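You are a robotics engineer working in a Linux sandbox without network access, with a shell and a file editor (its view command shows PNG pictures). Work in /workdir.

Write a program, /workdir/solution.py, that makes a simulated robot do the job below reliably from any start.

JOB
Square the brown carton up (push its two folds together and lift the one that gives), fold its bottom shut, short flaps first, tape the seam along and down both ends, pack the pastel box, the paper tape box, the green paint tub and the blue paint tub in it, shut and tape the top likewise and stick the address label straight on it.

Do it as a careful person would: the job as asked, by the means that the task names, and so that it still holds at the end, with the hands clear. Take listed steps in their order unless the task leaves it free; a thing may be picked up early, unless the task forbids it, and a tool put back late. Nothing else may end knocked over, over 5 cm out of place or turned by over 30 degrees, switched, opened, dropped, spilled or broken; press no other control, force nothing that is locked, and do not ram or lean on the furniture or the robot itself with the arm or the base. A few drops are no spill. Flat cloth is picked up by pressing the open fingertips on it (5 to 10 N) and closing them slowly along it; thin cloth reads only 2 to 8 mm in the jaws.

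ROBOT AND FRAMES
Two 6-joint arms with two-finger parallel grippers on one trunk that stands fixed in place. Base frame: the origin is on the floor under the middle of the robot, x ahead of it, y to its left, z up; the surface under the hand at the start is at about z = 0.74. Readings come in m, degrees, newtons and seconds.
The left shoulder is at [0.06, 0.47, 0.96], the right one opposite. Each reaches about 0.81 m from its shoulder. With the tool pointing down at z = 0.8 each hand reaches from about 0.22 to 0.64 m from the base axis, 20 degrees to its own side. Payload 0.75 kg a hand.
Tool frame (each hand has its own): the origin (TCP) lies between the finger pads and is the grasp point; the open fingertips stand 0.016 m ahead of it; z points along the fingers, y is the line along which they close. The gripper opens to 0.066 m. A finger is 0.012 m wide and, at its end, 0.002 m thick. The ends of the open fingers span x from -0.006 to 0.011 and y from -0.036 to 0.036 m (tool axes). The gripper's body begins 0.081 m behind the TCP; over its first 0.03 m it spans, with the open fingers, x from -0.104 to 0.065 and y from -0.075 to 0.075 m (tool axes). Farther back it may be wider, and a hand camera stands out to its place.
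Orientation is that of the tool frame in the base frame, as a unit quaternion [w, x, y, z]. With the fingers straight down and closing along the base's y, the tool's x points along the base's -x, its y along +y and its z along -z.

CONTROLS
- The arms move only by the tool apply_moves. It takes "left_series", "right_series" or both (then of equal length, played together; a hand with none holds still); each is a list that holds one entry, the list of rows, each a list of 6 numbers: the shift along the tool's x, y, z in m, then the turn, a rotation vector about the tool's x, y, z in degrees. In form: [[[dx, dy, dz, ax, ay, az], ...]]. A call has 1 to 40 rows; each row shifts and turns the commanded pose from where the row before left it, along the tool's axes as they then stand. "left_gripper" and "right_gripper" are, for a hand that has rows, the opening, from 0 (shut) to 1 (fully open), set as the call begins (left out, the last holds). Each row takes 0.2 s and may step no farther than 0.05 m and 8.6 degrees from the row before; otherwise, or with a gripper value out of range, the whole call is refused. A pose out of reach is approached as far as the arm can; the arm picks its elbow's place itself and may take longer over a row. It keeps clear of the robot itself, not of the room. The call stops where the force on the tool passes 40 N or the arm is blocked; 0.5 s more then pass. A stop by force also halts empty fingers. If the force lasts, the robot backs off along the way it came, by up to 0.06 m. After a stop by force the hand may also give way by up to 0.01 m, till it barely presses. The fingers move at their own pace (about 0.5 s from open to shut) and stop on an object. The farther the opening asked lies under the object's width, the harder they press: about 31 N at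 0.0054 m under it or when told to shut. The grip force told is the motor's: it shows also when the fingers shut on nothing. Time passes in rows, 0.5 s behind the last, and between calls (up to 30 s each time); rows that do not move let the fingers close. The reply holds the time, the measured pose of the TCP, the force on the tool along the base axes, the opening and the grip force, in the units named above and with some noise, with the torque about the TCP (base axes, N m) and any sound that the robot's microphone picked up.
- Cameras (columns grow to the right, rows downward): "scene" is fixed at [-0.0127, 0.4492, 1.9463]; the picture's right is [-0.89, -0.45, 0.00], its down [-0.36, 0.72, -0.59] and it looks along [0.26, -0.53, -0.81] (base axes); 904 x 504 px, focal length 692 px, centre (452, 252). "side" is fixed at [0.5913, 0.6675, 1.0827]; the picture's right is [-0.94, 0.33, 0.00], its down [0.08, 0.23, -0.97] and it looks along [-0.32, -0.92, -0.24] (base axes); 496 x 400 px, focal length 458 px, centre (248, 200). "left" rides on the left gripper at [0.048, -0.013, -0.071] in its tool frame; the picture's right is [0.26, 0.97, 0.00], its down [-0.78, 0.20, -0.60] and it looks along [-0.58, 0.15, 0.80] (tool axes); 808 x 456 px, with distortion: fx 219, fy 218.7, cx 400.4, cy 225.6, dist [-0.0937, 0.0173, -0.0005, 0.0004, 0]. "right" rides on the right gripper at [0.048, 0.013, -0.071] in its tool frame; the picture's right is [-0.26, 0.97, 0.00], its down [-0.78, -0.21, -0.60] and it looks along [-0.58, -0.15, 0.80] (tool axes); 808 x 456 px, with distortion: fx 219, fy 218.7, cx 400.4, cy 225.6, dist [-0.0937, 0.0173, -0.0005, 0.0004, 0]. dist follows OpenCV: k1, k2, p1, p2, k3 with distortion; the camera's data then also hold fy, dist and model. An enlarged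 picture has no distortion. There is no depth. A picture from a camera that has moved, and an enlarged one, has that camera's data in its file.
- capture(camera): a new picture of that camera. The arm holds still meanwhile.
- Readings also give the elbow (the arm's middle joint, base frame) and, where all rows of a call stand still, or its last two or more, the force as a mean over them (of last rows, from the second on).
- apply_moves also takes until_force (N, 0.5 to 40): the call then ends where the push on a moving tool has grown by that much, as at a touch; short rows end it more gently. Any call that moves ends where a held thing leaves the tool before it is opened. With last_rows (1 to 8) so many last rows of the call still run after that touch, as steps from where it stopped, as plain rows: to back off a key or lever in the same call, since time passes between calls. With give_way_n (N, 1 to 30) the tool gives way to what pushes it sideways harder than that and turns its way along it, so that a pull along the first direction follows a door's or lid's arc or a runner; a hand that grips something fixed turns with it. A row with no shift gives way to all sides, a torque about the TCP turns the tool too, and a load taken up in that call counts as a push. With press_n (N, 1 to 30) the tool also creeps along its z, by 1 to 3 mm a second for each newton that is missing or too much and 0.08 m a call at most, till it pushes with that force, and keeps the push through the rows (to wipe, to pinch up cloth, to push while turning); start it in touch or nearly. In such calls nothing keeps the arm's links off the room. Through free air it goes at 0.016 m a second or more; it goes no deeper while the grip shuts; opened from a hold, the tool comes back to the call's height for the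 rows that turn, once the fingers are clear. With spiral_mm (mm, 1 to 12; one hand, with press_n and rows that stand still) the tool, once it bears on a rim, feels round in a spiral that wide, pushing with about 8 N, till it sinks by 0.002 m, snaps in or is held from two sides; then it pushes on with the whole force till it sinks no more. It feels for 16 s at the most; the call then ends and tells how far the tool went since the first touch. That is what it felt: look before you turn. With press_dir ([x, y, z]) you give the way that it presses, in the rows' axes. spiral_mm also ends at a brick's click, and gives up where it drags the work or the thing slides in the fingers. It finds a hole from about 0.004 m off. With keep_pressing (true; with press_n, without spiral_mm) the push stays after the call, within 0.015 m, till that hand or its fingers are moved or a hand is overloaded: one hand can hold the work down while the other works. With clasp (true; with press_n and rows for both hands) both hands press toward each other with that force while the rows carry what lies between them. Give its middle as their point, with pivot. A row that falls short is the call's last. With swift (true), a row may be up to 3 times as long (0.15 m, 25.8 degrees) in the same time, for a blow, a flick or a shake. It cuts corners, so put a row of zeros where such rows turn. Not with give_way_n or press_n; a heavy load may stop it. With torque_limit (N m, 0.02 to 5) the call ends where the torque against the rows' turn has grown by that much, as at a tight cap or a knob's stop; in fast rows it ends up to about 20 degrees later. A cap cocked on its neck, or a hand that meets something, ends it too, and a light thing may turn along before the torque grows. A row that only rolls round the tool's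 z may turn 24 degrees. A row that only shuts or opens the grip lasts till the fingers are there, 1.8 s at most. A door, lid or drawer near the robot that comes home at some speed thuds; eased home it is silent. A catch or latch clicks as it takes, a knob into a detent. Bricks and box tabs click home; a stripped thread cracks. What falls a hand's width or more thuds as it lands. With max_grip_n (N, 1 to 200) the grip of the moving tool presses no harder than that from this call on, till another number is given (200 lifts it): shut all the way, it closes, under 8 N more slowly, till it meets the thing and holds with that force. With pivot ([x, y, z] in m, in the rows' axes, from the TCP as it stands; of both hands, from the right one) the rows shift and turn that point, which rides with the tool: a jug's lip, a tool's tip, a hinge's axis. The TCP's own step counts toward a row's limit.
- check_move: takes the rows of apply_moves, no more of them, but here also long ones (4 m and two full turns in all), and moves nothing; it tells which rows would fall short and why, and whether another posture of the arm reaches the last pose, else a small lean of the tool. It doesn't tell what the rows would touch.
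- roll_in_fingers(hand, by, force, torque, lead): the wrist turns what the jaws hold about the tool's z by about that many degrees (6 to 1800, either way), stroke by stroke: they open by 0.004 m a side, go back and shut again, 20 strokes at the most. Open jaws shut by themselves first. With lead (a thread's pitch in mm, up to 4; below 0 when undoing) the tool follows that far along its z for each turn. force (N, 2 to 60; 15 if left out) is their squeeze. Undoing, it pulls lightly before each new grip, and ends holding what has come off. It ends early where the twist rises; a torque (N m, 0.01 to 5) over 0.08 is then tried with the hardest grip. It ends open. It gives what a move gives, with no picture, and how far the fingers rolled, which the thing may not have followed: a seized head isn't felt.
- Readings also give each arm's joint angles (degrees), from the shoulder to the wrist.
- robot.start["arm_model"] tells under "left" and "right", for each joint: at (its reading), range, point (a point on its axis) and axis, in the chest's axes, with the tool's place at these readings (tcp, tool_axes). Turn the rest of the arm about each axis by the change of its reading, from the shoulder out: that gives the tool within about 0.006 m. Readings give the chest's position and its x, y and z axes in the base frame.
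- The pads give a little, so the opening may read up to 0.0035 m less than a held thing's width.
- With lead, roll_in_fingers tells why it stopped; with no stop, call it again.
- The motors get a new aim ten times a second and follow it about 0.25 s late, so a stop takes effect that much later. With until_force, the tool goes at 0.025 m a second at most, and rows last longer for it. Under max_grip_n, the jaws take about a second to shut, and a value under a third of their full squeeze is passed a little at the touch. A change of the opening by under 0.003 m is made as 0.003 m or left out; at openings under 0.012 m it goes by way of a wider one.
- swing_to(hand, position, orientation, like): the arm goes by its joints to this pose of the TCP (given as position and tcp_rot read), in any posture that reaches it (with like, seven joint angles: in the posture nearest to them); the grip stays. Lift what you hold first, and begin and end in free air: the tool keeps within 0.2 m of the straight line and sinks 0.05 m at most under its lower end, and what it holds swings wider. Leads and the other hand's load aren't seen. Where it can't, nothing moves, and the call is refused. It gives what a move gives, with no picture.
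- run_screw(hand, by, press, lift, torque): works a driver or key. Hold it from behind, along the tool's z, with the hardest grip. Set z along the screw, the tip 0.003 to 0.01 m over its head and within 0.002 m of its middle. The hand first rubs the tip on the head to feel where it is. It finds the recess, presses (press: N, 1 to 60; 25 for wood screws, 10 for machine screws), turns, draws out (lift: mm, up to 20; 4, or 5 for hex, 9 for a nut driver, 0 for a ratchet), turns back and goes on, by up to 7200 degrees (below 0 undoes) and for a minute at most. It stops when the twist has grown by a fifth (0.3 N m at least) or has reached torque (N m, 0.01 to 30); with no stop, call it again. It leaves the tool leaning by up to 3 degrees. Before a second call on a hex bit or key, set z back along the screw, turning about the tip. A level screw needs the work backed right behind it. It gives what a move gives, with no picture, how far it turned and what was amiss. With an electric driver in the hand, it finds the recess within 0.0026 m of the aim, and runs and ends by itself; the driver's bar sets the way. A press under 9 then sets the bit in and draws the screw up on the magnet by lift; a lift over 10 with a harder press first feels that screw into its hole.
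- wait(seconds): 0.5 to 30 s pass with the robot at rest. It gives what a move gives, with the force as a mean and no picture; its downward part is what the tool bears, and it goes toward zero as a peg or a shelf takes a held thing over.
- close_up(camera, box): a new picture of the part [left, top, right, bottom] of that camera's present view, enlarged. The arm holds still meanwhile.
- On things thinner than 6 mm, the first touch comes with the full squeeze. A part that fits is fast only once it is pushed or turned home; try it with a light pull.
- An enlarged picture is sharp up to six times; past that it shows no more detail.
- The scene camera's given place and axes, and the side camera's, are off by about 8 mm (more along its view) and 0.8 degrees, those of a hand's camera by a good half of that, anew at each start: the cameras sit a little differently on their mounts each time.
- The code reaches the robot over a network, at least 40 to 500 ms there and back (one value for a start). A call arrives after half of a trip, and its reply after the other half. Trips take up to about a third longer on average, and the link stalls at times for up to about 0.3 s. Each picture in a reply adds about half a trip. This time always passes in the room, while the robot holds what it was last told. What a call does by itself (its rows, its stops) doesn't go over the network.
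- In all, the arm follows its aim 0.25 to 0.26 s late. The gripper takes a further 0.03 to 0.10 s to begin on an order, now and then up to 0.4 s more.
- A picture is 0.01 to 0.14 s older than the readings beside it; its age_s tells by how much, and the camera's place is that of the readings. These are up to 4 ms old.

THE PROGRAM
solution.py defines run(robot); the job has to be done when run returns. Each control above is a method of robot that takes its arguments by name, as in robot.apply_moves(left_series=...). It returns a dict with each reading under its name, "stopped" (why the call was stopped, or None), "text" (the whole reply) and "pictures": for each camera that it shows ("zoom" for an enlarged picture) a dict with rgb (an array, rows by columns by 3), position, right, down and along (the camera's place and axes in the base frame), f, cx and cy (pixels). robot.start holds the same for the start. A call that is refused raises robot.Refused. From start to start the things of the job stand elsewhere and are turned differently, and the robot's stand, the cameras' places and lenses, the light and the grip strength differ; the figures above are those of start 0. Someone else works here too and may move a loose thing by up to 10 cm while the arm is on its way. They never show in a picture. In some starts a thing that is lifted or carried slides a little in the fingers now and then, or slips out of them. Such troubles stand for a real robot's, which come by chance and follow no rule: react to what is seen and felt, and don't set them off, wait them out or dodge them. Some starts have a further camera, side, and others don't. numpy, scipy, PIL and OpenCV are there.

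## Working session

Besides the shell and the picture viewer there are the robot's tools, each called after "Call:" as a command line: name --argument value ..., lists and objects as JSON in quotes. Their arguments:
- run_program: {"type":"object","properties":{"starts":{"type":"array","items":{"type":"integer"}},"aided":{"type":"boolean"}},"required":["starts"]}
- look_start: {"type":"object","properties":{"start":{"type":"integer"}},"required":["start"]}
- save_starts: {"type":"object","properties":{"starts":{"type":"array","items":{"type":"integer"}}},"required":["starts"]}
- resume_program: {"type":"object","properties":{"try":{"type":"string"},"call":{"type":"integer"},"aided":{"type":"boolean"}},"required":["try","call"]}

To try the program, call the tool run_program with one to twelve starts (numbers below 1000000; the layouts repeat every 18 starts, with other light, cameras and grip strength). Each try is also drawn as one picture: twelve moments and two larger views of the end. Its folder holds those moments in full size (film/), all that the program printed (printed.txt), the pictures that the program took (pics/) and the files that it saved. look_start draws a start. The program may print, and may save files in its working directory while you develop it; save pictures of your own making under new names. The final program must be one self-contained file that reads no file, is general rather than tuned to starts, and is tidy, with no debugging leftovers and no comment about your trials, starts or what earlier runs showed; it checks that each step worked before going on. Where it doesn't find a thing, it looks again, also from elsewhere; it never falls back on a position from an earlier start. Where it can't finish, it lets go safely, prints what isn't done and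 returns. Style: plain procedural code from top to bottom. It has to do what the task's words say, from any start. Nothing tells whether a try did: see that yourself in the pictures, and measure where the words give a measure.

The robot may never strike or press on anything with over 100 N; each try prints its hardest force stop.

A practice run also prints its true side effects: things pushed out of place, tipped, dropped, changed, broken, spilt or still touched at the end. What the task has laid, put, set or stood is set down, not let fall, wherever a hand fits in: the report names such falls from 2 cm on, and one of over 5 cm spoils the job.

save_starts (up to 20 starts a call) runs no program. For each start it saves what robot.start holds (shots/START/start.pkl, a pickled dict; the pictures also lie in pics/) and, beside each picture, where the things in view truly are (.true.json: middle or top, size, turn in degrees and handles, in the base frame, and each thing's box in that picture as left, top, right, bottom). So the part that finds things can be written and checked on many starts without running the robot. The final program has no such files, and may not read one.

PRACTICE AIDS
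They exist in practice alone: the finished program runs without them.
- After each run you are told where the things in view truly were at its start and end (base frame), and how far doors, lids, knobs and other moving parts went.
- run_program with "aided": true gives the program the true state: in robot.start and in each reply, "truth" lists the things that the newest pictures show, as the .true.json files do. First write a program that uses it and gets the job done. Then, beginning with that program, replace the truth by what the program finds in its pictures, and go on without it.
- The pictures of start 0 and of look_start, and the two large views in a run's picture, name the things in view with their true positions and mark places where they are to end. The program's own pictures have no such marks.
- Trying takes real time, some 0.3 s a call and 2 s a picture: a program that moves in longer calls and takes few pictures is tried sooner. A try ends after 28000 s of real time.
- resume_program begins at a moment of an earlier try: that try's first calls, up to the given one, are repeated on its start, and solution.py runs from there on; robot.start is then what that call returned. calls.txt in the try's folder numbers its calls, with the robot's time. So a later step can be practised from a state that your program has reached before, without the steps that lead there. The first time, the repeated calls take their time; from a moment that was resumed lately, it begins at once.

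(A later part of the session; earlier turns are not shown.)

```bash
cd /workdir && ls && wc -l src/*.py
```

```text
dev
pics
runs
shots
solution.py
src
start0
  312 src/a_motion.py
  334 src/b_vision.py
  281 src/c_goods.py
  131 src/d_square.py
  213 src/e_carton.py
  233 src/f_tape.py
  141 src/g_pack.py
   42 src/h_run.py
 1687 total
```

```bash
cd /workdir && cat src/a_motion.py src/b_vision.py
```

```text
from itertools import product

import numpy as np
import cv2
from scipy.ndimage import map_coordinates
from scipy.optimize import least_squares
from scipy.spatial.transform import Rotation

HANDS = ('left', 'right')
X, Y, Z = np.eye(3)
TABLE, STAND, STAND_EDGE = 0.74, 0.833, 0.17
OPEN = 0.066
TIP = np.array([0.002, 0.0, 0.016])
LIMITS = np.array([[-175, 175], [-104, 70], [2, 178], [-175, 175], [-105, 126], [-175, 175]], float)
GIVE = np.array([0.57, 0.22, 0.22, 0.9, 0.9, 0.0])
WRIST_TO_TOOL = np.array([[0, 0, 1], [0, 1, 0], [-1, 0, 0.0]])
S = {}


class Failed(Exception):
    """A step could not be done."""


# ---------------------------------------------------------------- geometry

def V(*a):
    return np.array(a, float)


def cs(deg):
    return np.cos(np.radians(deg)), np.sin(np.radians(deg))


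def wrap(deg, period=360):
    return (deg + period / 2) % period - period / 2


def rot(axis, deg):
    c, s = cs(deg)
    x, y, z = axis
    return c * np.eye(3) + s * np.array([[0, -z, y], [z, 0, -x], [-y, x, 0]]) + (1 - c) * np.outer(axis, axis)


def turn_of(R):
    return np.degrees(Rotation.from_matrix(R).as_rotvec())


def turned(vector):
    return Rotation.from_rotvec(np.radians(vector)).as_matrix()


def heading(d):
    return np.degrees(np.arctan2(d[1], d[0]))


def axes(yaw):
    c, s = cs(yaw)
    return V(c, s, 0), V(-s, c, 0)


def aim(yaw=0, pitch=0, roll=0):
    """Tool axes: the fingers rise by pitch from straight down toward yaw, then roll about themselves."""
    return rot(Z, yaw) @ rot(Y, -pitch) @ np.diag([-1.0, 1, -1]) @ rot(Z, roll)


def put(point, R, part=TIP):
    """The tool pose that brings a part of the hand (tool axes) to a point."""
    return point - R @ part, R


# -------------------------------------------------------------- kinematics

def shoulder(h):
    return V(0.06, 0.47 if h == 'left' else -0.47, 0.96)


def chain(h, q):
    """Elbow, wrist, TCP and tool axes at these joint angles."""
    s = -1 if h == 'left' else 1
    R = rot(Z, s * q[0]) @ rot(Y, q[1])
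    elbow = shoulder(h) + R @ V(0.06, 0, 0.3)
    R = R @ rot(Y, q[2] - 90)
    wrist = elbow + 0.3 * R[:, 0]
    R = R @ rot(X, s * q[3]) @ rot(Y, q[4]) @ rot(X, s * q[5])
    return elbow, wrist, wrist + 0.2 * R[:, 0], R @ WRIST_TO_TOOL


def fk(h, q):
    return chain(h, q)[2:]


def ik(h, p, R):
    """Joint angles for a pose, with the elbow up and the wrist bent down; None where the arm can't take it."""
    s = -1 if h == 'left' else 1
    w = p - 0.2 * R[:, 2] - shoulder(h)
    a, b, d = np.hypot(0.06, 0.3), 0.3, np.linalg.norm(w)
    if not 0.05 < d < a + b - 0.003:
        return None
    rise = np.degrees(np.arcsin(w[2] / d) + np.arccos((a * a + d * d - b * b) / (2 * a * d)))
    q2 = np.degrees(np.arctan2(0.3, 0.06)) - rise
    q3 = 270 - np.degrees(np.arccos((a * a + b * b - d * d) / (2 * a * b))) - rise - q2
    M = (rot(Z, heading(w)) @ rot(Y, q2 + q3 - 90)).T @ R @ WRIST_TO_TOOL.T
    q4 = np.degrees(np.arctan2(M[1, 0], -M[2, 0]))
    q6 = np.degrees(np.arctan2(M[0, 1], M[0, 2]))
    q = V(s * heading(w), q2, q3, s * q4, np.degrees(np.arccos(np.clip(M[0, 0], -1, 1))), s * q6)
    read = q - S['offset', h]
    return q if (read > LIMITS[:, 0] + 1).all() and (read < LIMITS[:, 1] - 1).all() else None


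def play(h, q):
    """Middle and half width of the band in which sag and friction let each joint rest off its command."""
    elbow, wrist, tcp, R = chain(h, q)
    s = -1 if h == 'left' else 1
    out, side = axes(heading(wrist - shoulder(h)))
    parts = [(0.75, (elbow + wrist) / 2), (0.75, wrist + 0.085 * R[:, 2])]
    g3 = 9.81 * sum(m * (p - elbow) @ out for m, p in parts)
    g2 = 9.81 * sum(m * (p - shoulder(h)) @ out for m, p in parts + [(0.4, elbow)])
    forearm = (wrist - elbow) / 0.3
    hinges = [(s * Z, shoulder(h)), (side, shoulder(h)), (side, elbow), (s * forearm, wrist),
              (rot(forearm, s * q[3]) @ side, wrist), (s * R[:, 2], wrist)]
    force = -S['push', h] - 9.81 * S['load', h] * Z
    torque = np.array([axis @ np.cross(tcp - p, force) for axis, p in hinges])
    middle = V(0, 0.13 + 0.19 * g2, 0.175 * g3 - 0.07, 0, 0, 0) + GIVE * torque
    half = V(0.18, 0.58 + 0.08 * abs(g2 + torque[1]), 0.23 + 0.075 * abs(g3 + torque[2]), 0.2, 0.25, 0.2)
    return middle + S['trim', h], half


# ------------------------------------------------------------------ motion

def take(reply):
    """Keep the readings of a reply, with the joints' offsets put right."""
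    for h in HANDS:
        if h + '_position' in reply:
            q = np.delete(np.array(reply[h + '_joint angles'], float), 2)
            p, R = fk(h, q + S['offset', h])
            S['read', h] = q
            S['at', h] = p + reply[h + '_position'] - fk(h, q)[0], R
            S['gap', h] = reply[h + '_finger_gap']
            S['force', h] = np.array(reply.get(h + '_mean force', reply[h + '_wrist_force']))
    for line in reply.get('text', '').split('\n'):
        if line.startswith('heard:'):
            S['heard'] += line[6:].replace(',', ' ').split()
    return reply


def call(name, **args):
    return take(getattr(S['robot'], name)(**args))


def wait(seconds):
    while seconds > 0:
        call('wait', seconds=float(np.clip(seconds, 0.5, 30)))
        seconds -= 30


def joints(h):
    return S['read', h] + S['offset', h]


def goal(h):
    return fk(h, S['goal', h])


def swing_joints(h, q):
    """An absolute move by the joints; it also makes the controller's command known again."""
    order = q - S['offset', h] - play(h, q)[0]
    p, R = fk(h, order)
    x, y, z, w = Rotation.from_matrix(R).as_quat()
    reply = call('swing_to', hand=h, position=p.tolist(), orientation=[w, x, y, z], like=np.insert(order, 2, 0).tolist())
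    S['goal', h], S['order', h] = q, order
    if reply['stopped']:
        S['goal', h], S['order', h] = joints(h), S['read', h]
    return reply


def relax(*hands):
    """Command the hands to where they are."""
    for h in hands:
        swing_joints(h, joints(h))


def send(orders, grip={}, **options):
    """Play lists of commanded joint angles, equally long, for one hand or both."""
    poses = {h: [fk(h, q) for q in [S['order', h]] + o] for h, o in orders.items()}
    rows = {h: [] for h in orders}
    for k in range(len(next(iter(orders.values())))):
        steps = {h: (p[k], p[k + 1][0] - p[k][0], turn_of(p[k][1].T @ p[k + 1][1])) for h, p in poses.items()}
        n = int(max(max(np.linalg.norm(d) / 0.049, np.linalg.norm(t) / 8.5) for _, d, t in steps.values())) + 1
        for h, ((_, R), d, t) in steps.items():
            rows[h] += [np.r_[(R @ turned(t * i / n)).T @ d / n, t / n].round(9).tolist() for i in range(n)]
    count = len(next(iter(rows.values())))
    size = -(-count // -(-count // 40))
    for first in range(0, count, size):
        args = {h + '_series': [r[first:first + size]] for h, r in rows.items()}
        args.update({h + '_gripper': float(np.clip(g / OPEN, 0, 1)) for h, g in grip.items()})
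        reply = call('apply_moves', **args, **options)
        if not reply['stopped'] and 'out of reach' in reply['text']:
            reply['stopped'] = 'out of reach'
        if reply['stopped']:
            wait(0.5)
            relax(*(HANDS if 'now the measured one' in reply['text'] else orders))
            return reply['stopped']
    for h, o in orders.items():
        S['order', h] = o[-1]
    return None


def drive(paths, grip={}, hold=0, **options):
    """Follow lists of true joint angles, taking up the friction on the way and letting go of it at the end."""
    orders = {}
    for h, path in paths.items():
        last, side, orders[h] = S['goal', h], np.zeros(6), []
        for q in path:
            middle, half = play(h, q)
            side = np.where(np.abs(q - last) > 0.01, np.sign(q - last), side)
            orders[h].append(q - S['offset', h] - middle + side * half)
            last = q
        orders[h] += [orders[h][-1]] * 2 + [last - S['offset', h] - middle] * (1 + hold)
        S['goal', h] = last
    return send(orders, grip, **options)


def move(ways, step=0.03, turn=6, **options):
    """Take one hand or both along straight lines through poses (point, axes); None keeps either."""
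    ways = {h: w if isinstance(w, list) else [w] for h, w in ways.items()}
    paths = {h: [] for h in ways}
    now = {h: goal(h) for h in ways}
    for k in range(max(map(len, ways.values()))):
        legs = {}
        for h, way in ways.items():
            p, R = way[min(k, len(way) - 1)]
            p, R = now[h][0] if p is None else p, now[h][1] if R is None else R
            legs[h] = now[h], p - now[h][0], turn_of(now[h][1].T @ R)
            now[h] = p, R
        n = int(max(max(np.linalg.norm(d) / step, np.linalg.norm(t) / turn) for _, d, t in legs.values()) - 1e-6) + 1
        for h, ((p, R), d, t) in legs.items():
            for i in range(1, n + 1):
                q = ik(h, p + d * i / n, R @ turned(t * i / n))
                if q is None or np.abs(q - (paths[h] or [S['goal', h]])[-1]).max() > 60:
                    raise Failed('the %s arm has no way to %s' % (h, np.round(p + d, 3)))
                paths[h].append(q)
    return drive(paths, **options)


def go(h, *way, grip=None, **options):
    return move({h: list(way) or [(None, None)]}, grip={} if grip is None else {h: grip}, **options)


def set_jaws(gap, hands=HANDS, **options):
    poses = {h: goal(h) for h in hands}
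    for _ in range(4):
        if not move(poses, grip={h: gap for h in hands}, hold=2, **options):
            return


def shift(h, d, **options):
    return go(h, (goal(h)[0] + d, None), **options)


def lag(h):
    """How far the hand is from where it was sent."""
    return S['at', h][0] - goal(h)[0]


def settle(*hands, within=0.0015):
    """In free air, correct what the friction model has missed."""
    for _ in range(4):
        off = [h for h in hands if np.linalg.norm(lag(h)) > within]
        if not off:
            return
        paths = {h: [S['goal', h]] for h in off}
        for h in off:
            S['trim', h] = np.clip(S['trim', h] + 0.5 * (joints(h) - S['goal', h]), -1.5, 1.5)
            S['goal', h] = joints(h)
        drive(paths)


def swing_path(h, q, over):
    """Joint angles that turn the hand as a move by the joints would, but keep it on a line, or a bow over it, if the arm can."""
    start, here, there = S['goal', h], goal(h)[0], fk(h, q)[0]
    n = int(max((np.linalg.norm(there - here) + 2 * over) / 0.035, np.abs(q - start).max() / 7)) + 1
    path = [start]
    for t in np.arange(1, n + 1) / n:
        plain = start + (q - start) * t
        p, R = fk(h, plain)
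        for share in (1, 0.75, 0.5, 0.25, 0):
            step = ik(h, p + share * (here + (there - here) * t + over * np.sqrt(4 * t * (1 - t)) * Z - p), R)
            if step is not None and np.abs(step - path[-1]).max() < 25:
                break
        path.append(plain if step is None else step)
    return path[1:]


def swing(h, pose, grip=None):
    """Go to a pose through free air; if the hand is stopped on the way, try a higher one."""
    q = ik(h, *pose)
    if q is None:
        raise Failed('the %s arm cannot reach %s' % (h, np.round(pose[0], 3)))
    for over in (0, 0.04, 0.08):
        if not drive({h: swing_path(h, q, over)}, {} if grip is None else {h: grip}):
            return
    raise Failed('the %s arm is held up on its way to %s' % (h, np.round(pose[0], 3)))


def begin(robot):
    S.clear()
    S.update(robot=robot, heard=[], taken={})
    for h in HANDS:
        S['offset', h], S['trim', h] = np.zeros((2, 6))
        S['load', h], S['push', h] = 0.0, np.zeros(3)
    take(robot.start)
    relax(*HANDS)
# ------------------------------------------------------------------ seeing

FINGER = [(0.017, (-0.007, 0.012), (-0.001, 0.004)), (-0.03, (-0.022, 0.016), (0, 0.028)), (-0.065, (-0.05, 0.01), (0, 0.04))]


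def finger(side, gap):
    """Points along the edges of a finger, in tool axes."""
    rings = np.array([[V(x, side * (gap / 2 + y), z) for x in xs for y in ys] for z, xs, ys in FINGER])
    return np.linspace(rings[:-1], rings[1:], 6).reshape(-1, 3)


def prepare(name, raw):
    """A picture without its distortion, with the readings that place its camera."""
    rgb = raw['rgb']
    K = np.array([[raw['f'], 0, raw['cx']], [0, raw.get('fy', raw['f']), raw['cy']], [0, 0, 1]])
    if 'dist' in raw:
        plain = K + np.array([[0, 0, 44], [0, 0, 24], [0, 0, 0]])
        size = rgb.shape[1] + 88, rgb.shape[0] + 48
        maps = cv2.initUndistortRectifyMap(K, np.array(raw['dist'], float), None, plain, size, cv2.CV_32FC1)
        rgb, K = cv2.remap(rgb, *maps, cv2.INTER_CUBIC), plain
    pic = dict(name=name, rgb=cv2.GaussianBlur(rgb.astype(np.float32), (0, 0), 0.6), K=K, q=S.get(('read', name)),
               told=(np.array(raw['position']), np.c_[raw['right'], raw['down'], raw['along']]))
    place(pic)
    free = np.uint8(rgb.max(2) > 0)
    if name in HANDS:
        p, R = fk(name, joints(name))
        for s in (-1, 1):
            paint(free, project(pic, finger(s, S['gap', name]) @ R.T + p), 0)
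    pic['free'] = cv2.erode(free, np.ones((5, 5))).astype(np.float32)
    return pic


def place(pic):
    """Put the camera where the calibration says that it truly is."""
    name, (eye, M) = pic['name'], pic['told']
    mount = S.get(('mount', name), np.zeros(6))
    p, R, p1, R1 = 0, np.eye(3), 0, np.eye(3)
    if name in HANDS:
        (p, R), (p1, R1) = fk(name, pic['q']), fk(name, pic['q'] + S['offset', name])
    pic['eye'] = p1 + R1 @ (R.T @ (eye - p) + mount[3:] / 1000)
    pic['lens'] = pic['K'] @ (R1 @ turned(mount[:3]) @ R.T @ M).T
    return pic


def picture(name):
    return prepare(name, call('capture', camera=name)['pictures'][name])


def project(pic, points):
    w = (points - pic['eye']) @ pic['lens'].T
    return w[..., :2] / np.maximum(w[..., 2:], 0.005)


def paint(image, corners, value):
    cv2.fillConvexPoly(image, np.int32(cv2.convexHull(np.float32(np.clip(corners, -20000, 20000))) * 8), value, shift=3)


def sample(image, uv, order=1):
    return map_coordinates(image, [uv[..., 1], uv[..., 0]], order=order, cval=np.nan)


def grid(low, high, z, cell):
    x, y = np.meshgrid(np.arange(low[0], high[0], cell), np.arange(low[1], high[1], cell))
    return np.dstack([x, y, np.full_like(x, z)])


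def balance(pics):
    """Take the colour cast of a camera from the grey table."""
    points = grid((0.25, -0.5), (0.6, 0.2), TABLE, 0.005)
    rgb = np.vstack([np.stack([sample(p['rgb'][..., k], project(p, points)).ravel() for k in range(3)], 1) for p in pics])
    rgb = rgb[(rgb.min(1) > 70) & (rgb.max(1) < 250)]
    tint = np.log(rgb / rgb.mean(1, keepdims=True))
    middle = np.zeros(3)
    for width in (0.3, 0.2, 0.12, 0.08):
        middle = np.median(tint[np.abs(tint - middle).max(1) < width], 0)
    S['white', pics[0]['name']] = np.exp(middle).astype(np.float32)


def paper(rgb):
    """How near each pixel comes to the whitest thing round it, with fine print left out."""
    white = cv2.morphologyEx(rgb.min(2), cv2.MORPH_CLOSE, np.ones((5, 5)))
    return 3 * white / (cv2.dilate(white, np.ones((81, 81))) + 1) - 2


def shade(pic, kind):
    """How much each pixel has of a colour, from 0 to 1."""
    if kind not in pic:
        white = S['white', pic['name']]
        r, g, b = np.minimum(pic['rgb'] / white, 250 / white.max()).transpose(2, 0, 1)
        total = r + g + b + 40
        pic[kind] = np.clip({
            'tan': lambda: (r - b) / np.where(r < 249 / white.max(), 0.2 * total, 25),
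            'green': lambda: (g - np.maximum(r, b)) / total / 0.15,
            'blue': lambda: (b - r - np.maximum(g - b, 0)) / total / 0.1,
            'pink': lambda: (np.minimum(r, b) - g - 6) / 14,
            'pale': lambda: 1.2 - (r - b) / total / 0.12,
            'paper': lambda: paper(pic['rgb']),
            'light': lambda: (total - 40) / 765,
            'bright': lambda: (total - 430) / 170,
            'bright green': lambda: np.minimum((total - 430) / 170, (np.minimum(g - b, 2 * (g - r) + 20) - 10) / 20),
            'bright blue': lambda: np.minimum((total - 430) / 170, (np.minimum(b - g, b - r) + 30) / 15),
        }[kind](), 0, 1)
    return pic[kind]


def solid(corner, a, b, c, step=0.01):
    """Points along the edges of a block, and the edges' directions."""
    points, ways = [], []
    for d, e, f in ((a, b, c), (b, c, a), (c, a, b)):
        size = np.linalg.norm(d)
        n = int(size / step + 0.37)
        line = corner + np.outer(np.arange(n) + 0.5, d) / max(n, 1)
        points += [line, line + e, line + f, line + e + f]
        ways.append(np.tile(d / size, (4 * n, 1)))
    return np.vstack(points), np.vstack(ways), corner + np.array(list(np.ndindex(2, 2, 2))) @ np.array([a, b, c])


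def drum(middle, radius, half):
    """The same for an upright cylinder."""
    ring = np.array([V(*cs(angle), 0) for angle in range(0, 360, 5)])
    rims = np.vstack([middle + radius * ring + z * Z for z in (-half, half)])
    sides = np.vstack([middle + radius * ring[::2] + z * Z for z in np.linspace(-half, half, 7)[1:-1]])
    return np.vstack([rims, sides]), np.vstack([np.cross(Z, ring)] * 2 + [np.tile(Z, (len(sides), 1))]), rims


def carton(shear, low=(0, 0, 0, 0), high=(0, 0, 0, 0)):
    """Walls and flaps about the carton's middle, x along the seam. The flaps go round from the long one at -y; 90 is shut."""
    e = V(*cs(shear), 0)
    folds = [-0.1 * X - 0.07 * e, 0.1 * X - 0.07 * e, 0.1 * X + 0.07 * e, -0.1 * X + 0.07 * e]
    parts = []
    for k in range(4):
        a, side = folds[k], folds[(k + 1) % 4] - folds[k]
        size = 0.14 if k % 2 else 0.2
        out, half = np.cross(side / size, Z), 0.047 if k % 2 else 0.0505
        parts.append(solid(a - half * Z, side, 2 * half * Z, 0.0036 * out))
        for s, angles in ((-1, low), (1, high)):
            co, si = cs(angles[k])
            face = co * out + s * si * Z
            parts.append(solid(a + 0.0025 * side / size + s * half * Z + 0.0018 * (out - face), side * (1 - 0.005 / size),
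                               0.0703 * (s * co * Z - si * out), 0.0036 * face))
    return parts


def posed(parts, p, R):
    return [(points @ R.T + p, ways @ R.T, corners @ R.T + p) for points, ways, corners in parts]


def edges(pic, parts, kind, reach):
    """Which points of a model make its outline, the picture's edge nearest to each, and the way across that edge."""
    points, ways = [np.vstack([part[k] for part in parts]) for k in (0, 1)]
    cover = np.zeros(pic['rgb'].shape[:2], np.uint8)
    for part in parts:
        paint(cover, project(pic, part[2]), 1)
    cover = cover.astype(np.float32)
    uv = project(pic, points)
    out = (project(pic, points + 0.001 * ways) - uv)[:, ::-1] * V(1, -1)
    out /= np.linalg.norm(out, axis=1, keepdims=True) + 1e-9
    out[sample(cover, uv + 2 * out) > sample(cover, uv - 2 * out)] *= -1
    free = (sample(cover, uv + 1.5 * out) < 0.5) & (sample(cover, uv + 5 * out) < 0.5) & (sample(cover, uv - 2 * out) > 0.5)
    which = np.flatnonzero(free & (sample(pic['free'], uv) > 0.5) & ((points - pic['eye']) @ pic['lens'][2] > 0.02))
    uv, out = uv[which], out[which]
    steps = np.arange(-reach - 3, reach + 3.1, 0.5)
    line = uv[:, None] + steps[:, None] * out[:, None]
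    colour, light = sample(shade(pic, kind), line), sample(shade(pic, 'light'), line)
    n = len(steps) - 12
    fall = np.nan_to_num(sum(colour[:, k:k + n] - colour[:, k + 7:k + 7 + n] for k in range(6)) / 6)
    fall *= (light[:, 12:] > 0.55 * light[:, :-12]) & (light[:, 12:] > 0.2)
    best = np.clip((fall * (1 - 0.3 * np.abs(steps[6:-6]) / reach)).argmax(1), 1, n - 2)
    a, b, c = [fall[np.arange(len(uv)), best + k] for k in (-1, 0, 1)]
    off = steps[best + 6] + 0.5 * np.clip((a - c) / (2 * (a - 2 * b + c) - 1e-9), -0.5, 0.5)
    found = b > 0.25
    hidden = (sample(pic['rgb'].min(2), uv - 3 * out) > 243) | (sample(shade(pic, 'light'), uv + 4 * out) < 0.2)
    return which[found], (uv + off[:, None] * out)[found], out[found], np.sum(found | ~hidden)


def fit(pics, model, x, spread, kind, reaches):
    """Fit the outline of model(x) to the pictures, heeding stray edges little; gives x and the share of the outline that agrees."""
    first, spread = np.array(x, float), np.array(spread, float)

    def misses(z, seen, prior=True):
        parts = model(first + z * spread)
        points = np.vstack([part[0] for part in parts])
        return np.concatenate([((project(pic, points[which]) - at) * out).sum(1)
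                               for pic, (which, at, out, _) in zip(pics, seen)] + [z] * prior)

    def loss(square):
        prior = np.arange(len(square)) >= len(square) - len(first)
        return np.where(prior, [square, 1 + 0 * square, 0 * square], [np.log1p(square), 1 / (1 + square), -1 / (1 + square) ** 2])

    z = np.zeros(len(first))
    for reach in reaches:
        parts = model(first + z * spread)
        seen = [edges(pic, parts, kind, reach) for pic in pics]
        z = least_squares(misses, z, args=(seen,), loss=loss, f_scale=max(0.7, reach / 5), max_nfev=8).x
    return first + z * spread, np.sum(np.abs(misses(z, seen, False)) < 1.5) / max(40, sum(s[3] for s in seen))


def from_above(pics, kind, points):
    """A colour over a level grid, as the mean of the pictures that show each cell."""
    total, weight = 0, 0.3
    for pic in pics:
        uv = np.float32(project(pic, points))
        free = cv2.remap(pic['free'], uv, None, cv2.INTER_LINEAR)
        total = total + free * cv2.remap(shade(pic, kind), uv, None, cv2.INTER_LINEAR)
        weight = weight + free
    return total / weight


def match(pics, name, base, low, high, yaws, cell):
    """How well, where and how turned a thing's top fits best, when it stands at the height base."""
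    pattern, size, height = TOPS[name][:3]
    patterns = [pattern] + ([GLARING[name]] if base == STAND and name in GLARING else [])
    points = grid(V(*low) - size, V(*high) + size, base + height, cell)
    n = int(size / cell)
    x, y = np.meshgrid(*[np.arange(-n, n + 1) * cell] * 2)
    maps = {kind: from_above(pics, kind, points) for pattern in patterns for kind, _, _ in pattern(x, y)}
    best = -1, None
    for pattern, yaw in product(patterns, yaws):
        co, si = cs(yaw)
        scores = []
        for kind, inside, beside in pattern(co * x + si * y, co * y - si * x):
            inside = np.clip(0.5 - inside / cell, 0, 1)
            beside = np.clip(0.5 - beside / cell, 0, 1) * (1 - inside)
            scores.append(cv2.matchTemplate(maps[kind], np.float32(inside / inside.sum() - beside / beside.sum()), cv2.TM_CCORR))
        score = np.prod(np.maximum(scores, 0), 0) ** (1 / len(scores))
        score *= (points[n:-n, n:-n, 0] < STAND_EDGE - 0.01) | (base != STAND)
        i, j = np.unravel_index(score.argmax(), score.shape)
        if score[i, j] > best[0]:
            best = score[i, j], V(*points[i + n, j + n, :2], yaw)
    return best


def oblong(x, y, length, width):
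    """The distance from an oblong's outline, below zero inside."""
    return np.maximum(np.abs(x) - length / 2, np.abs(y) - width / 2)


def patch(kind, distance, rim):
    """A shape that has more of a colour than the rim round it."""
    return kind, distance, distance - rim


def pastel_top(x, y):
    bars = lambda first, count: oblong(x + 0.038 - 0.0095 * (first + count / 2), y + 0.009, 0.0095 * count, 0.026)
    return [patch('tan', bars(0, 3), 0.008), patch('green', bars(3, 1), 0.008), patch('blue', bars(4, 3), 0.008)]


def gun_top(x, y):
    roll, handle = np.hypot(x - 0.037, y - 0.010), oblong(x + 0.088, y + 0.015, 0.13, 0.022)
    return [patch('tan', np.abs(roll - 0.0455) - 0.0075, 0.01), patch('blue', roll - 0.037, 0.012), patch('blue', handle, 0.012)]


def label_top(x, y):
    """The label on its dark feeder, with the strip of backing that shows to either side."""
    sides = [('paper', oblong(x - s * 0.018, y - 0.016, 0.024, 0.058), oblong(x - s * 0.041, y - 0.03, 0.022, 0.086)) for s in (-1, 1)]
    return sides + [('paper', oblong(x, y - 0.033, 0.06, 0.024), oblong(x, y - 0.062, 0.06, 0.034)),
                    ('paper', oblong(abs(x) - 0.038, y + 0.018, 0.016, 0.01), oblong(abs(x) - 0.038, y + 0.003, 0.016, 0.02))]


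def tape_box_top(x, y, kind='pink'):
    d = oblong(x, y, 0.085, 0.048)
    return [(kind, np.maximum(d, -d - 0.005), np.maximum(-d, d - 0.007))]


# For each thing: the pattern of its top, that pattern's radius and height, the yaws to try and the least good score.
TOPS = {
    'flat carton': (lambda x, y: [patch('tan', oblong(x - 0.07, y, 0.34, 0.24), 0.04)], 0.33, 0.008, range(-180, 0, 5), 0.4),
    'carton': (lambda x, y: [patch('tan', oblong(x, y, 0.24, 0.18), 0.08)], 0.21, 0.0, range(-110, 30, 10), 0.2),
    'pastel box': (pastel_top, 0.056, 0.02, range(0, 360, 10), 0.16),
    'paper tape box': (tape_box_top, 0.06, 0.03, range(0, 180, 8), 0.25),
    'green paint tub': (lambda x, y: [patch('green', np.hypot(x, y) - 0.022, 0.008)], 0.032, 0.041, [0], 0.35),
    'blue paint tub': (lambda x, y: [patch('blue', np.hypot(x, y) - 0.022, 0.008)], 0.032, 0.041, [0], 0.35),
    'tape gun': (gun_top, 0.17, 0.05, range(-60, 300, 5), 0.3),
    'address label': (label_top, 0.095, 0.075, range(-150, -29, 6), 0.42),
    'stuck label': (lambda x, y: [patch('pale', oblong(x, y, 0.09, 0.06), 0.006)], 0.065, 0.0, range(0, 180, 6), 0.25),
}
# On the dark stand the cameras may overexpose a top, so that little is left of its colour.
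GLARING = {
    'paper tape box': lambda x, y: tape_box_top(x, y, 'bright'),
    'green paint tub': lambda x, y: [patch('bright green', np.hypot(x, y) - 0.022, 0.008)],
    'blue paint tub': lambda x, y: [patch('bright blue', np.hypot(x, y) - 0.022, 0.008)],
}


def spot(pics, name, base=TABLE, span=0.12):
    """Look for a thing round its last known place; where it is seen, that place is brought up to date."""
    yaws, least = TOPS[name][3:]
    near = S['seen', name][:2]
    at = match(pics, name, base, near - span, near + span, yaws, 0.003)[1]
    score, at = match(pics, name, base, at[:2] - 0.008, at[:2] + 0.008, at[2] + np.arange(-8, 9) if len(yaws) > 1 else yaws, 0.001)
    if score > least:
        S['seen', name] = at
    return score > least


def lying(x, y, yaw, shear, parts=None):
    """The carton lying on a long wall whose middle is at x, y."""
    u, v = axes(yaw)
    co, si = cs(shear)
    return posed(parts or carton(shear), V(x, y, TABLE + 0.0036) + 0.07 * (co * u + si * Z), np.c_[u, Z, -v])


def spot_flat(pics, yaws):
    return match(pics, 'flat carton', TABLE, (0.15, -0.45), (0.6, 0.05), yaws, 0.006)[1]


def slits(pics, at):
    """How clearly the dark slits between the upper flaps show, if the flat carton lies this way round."""
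    points = grid((0.032, 0.06), (0.049, 0.115), 0.012, 0.002)
    points = np.vstack([points, points * V(1, -1, 1)]) @ rot(Z, at[2]).T + V(*at[:2], TABLE)
    return np.ptp(from_above(pics, 'light', points).mean(0))


def calibrate(pics):
    """Find the joints' offsets and the cameras' mounts from many views of the flat carton, and its place too."""
    for name in HANDS + ('scene',):
        balance([pic for pic in pics if pic['name'] == name])
    flat = carton(2)

    def model(x):
        S['offset', 'left'], S['mount', 'left'], S['offset', 'right'], S['mount', 'right'], S['mount', 'scene'] = x[3:].reshape(5, 6)
        for pic in pics:
            place(pic)
        return lying(*x[:3], 2, flat)

    spread = [0.05, 0.05, 10] + ([3] * 6 + [0.4] * 3 + [5] * 3) * 2 + [0.8] * 3 + [10] * 3
    start = spot_flat(pics, TOPS['flat carton'][3])
    for _ in range(2):
        x, share = fit(pics, model, np.r_[start, np.zeros(30)], spread, 'tan', (40, 30, 20, 12, 7, 4, 3))
        model(x)
        start = V(*(x[:2] + 0.14 * axes(x[2])[0][:2]), x[2] + 180)
        if slits(pics, x) > slits(pics, start):
            break
    return x[:3], share
```

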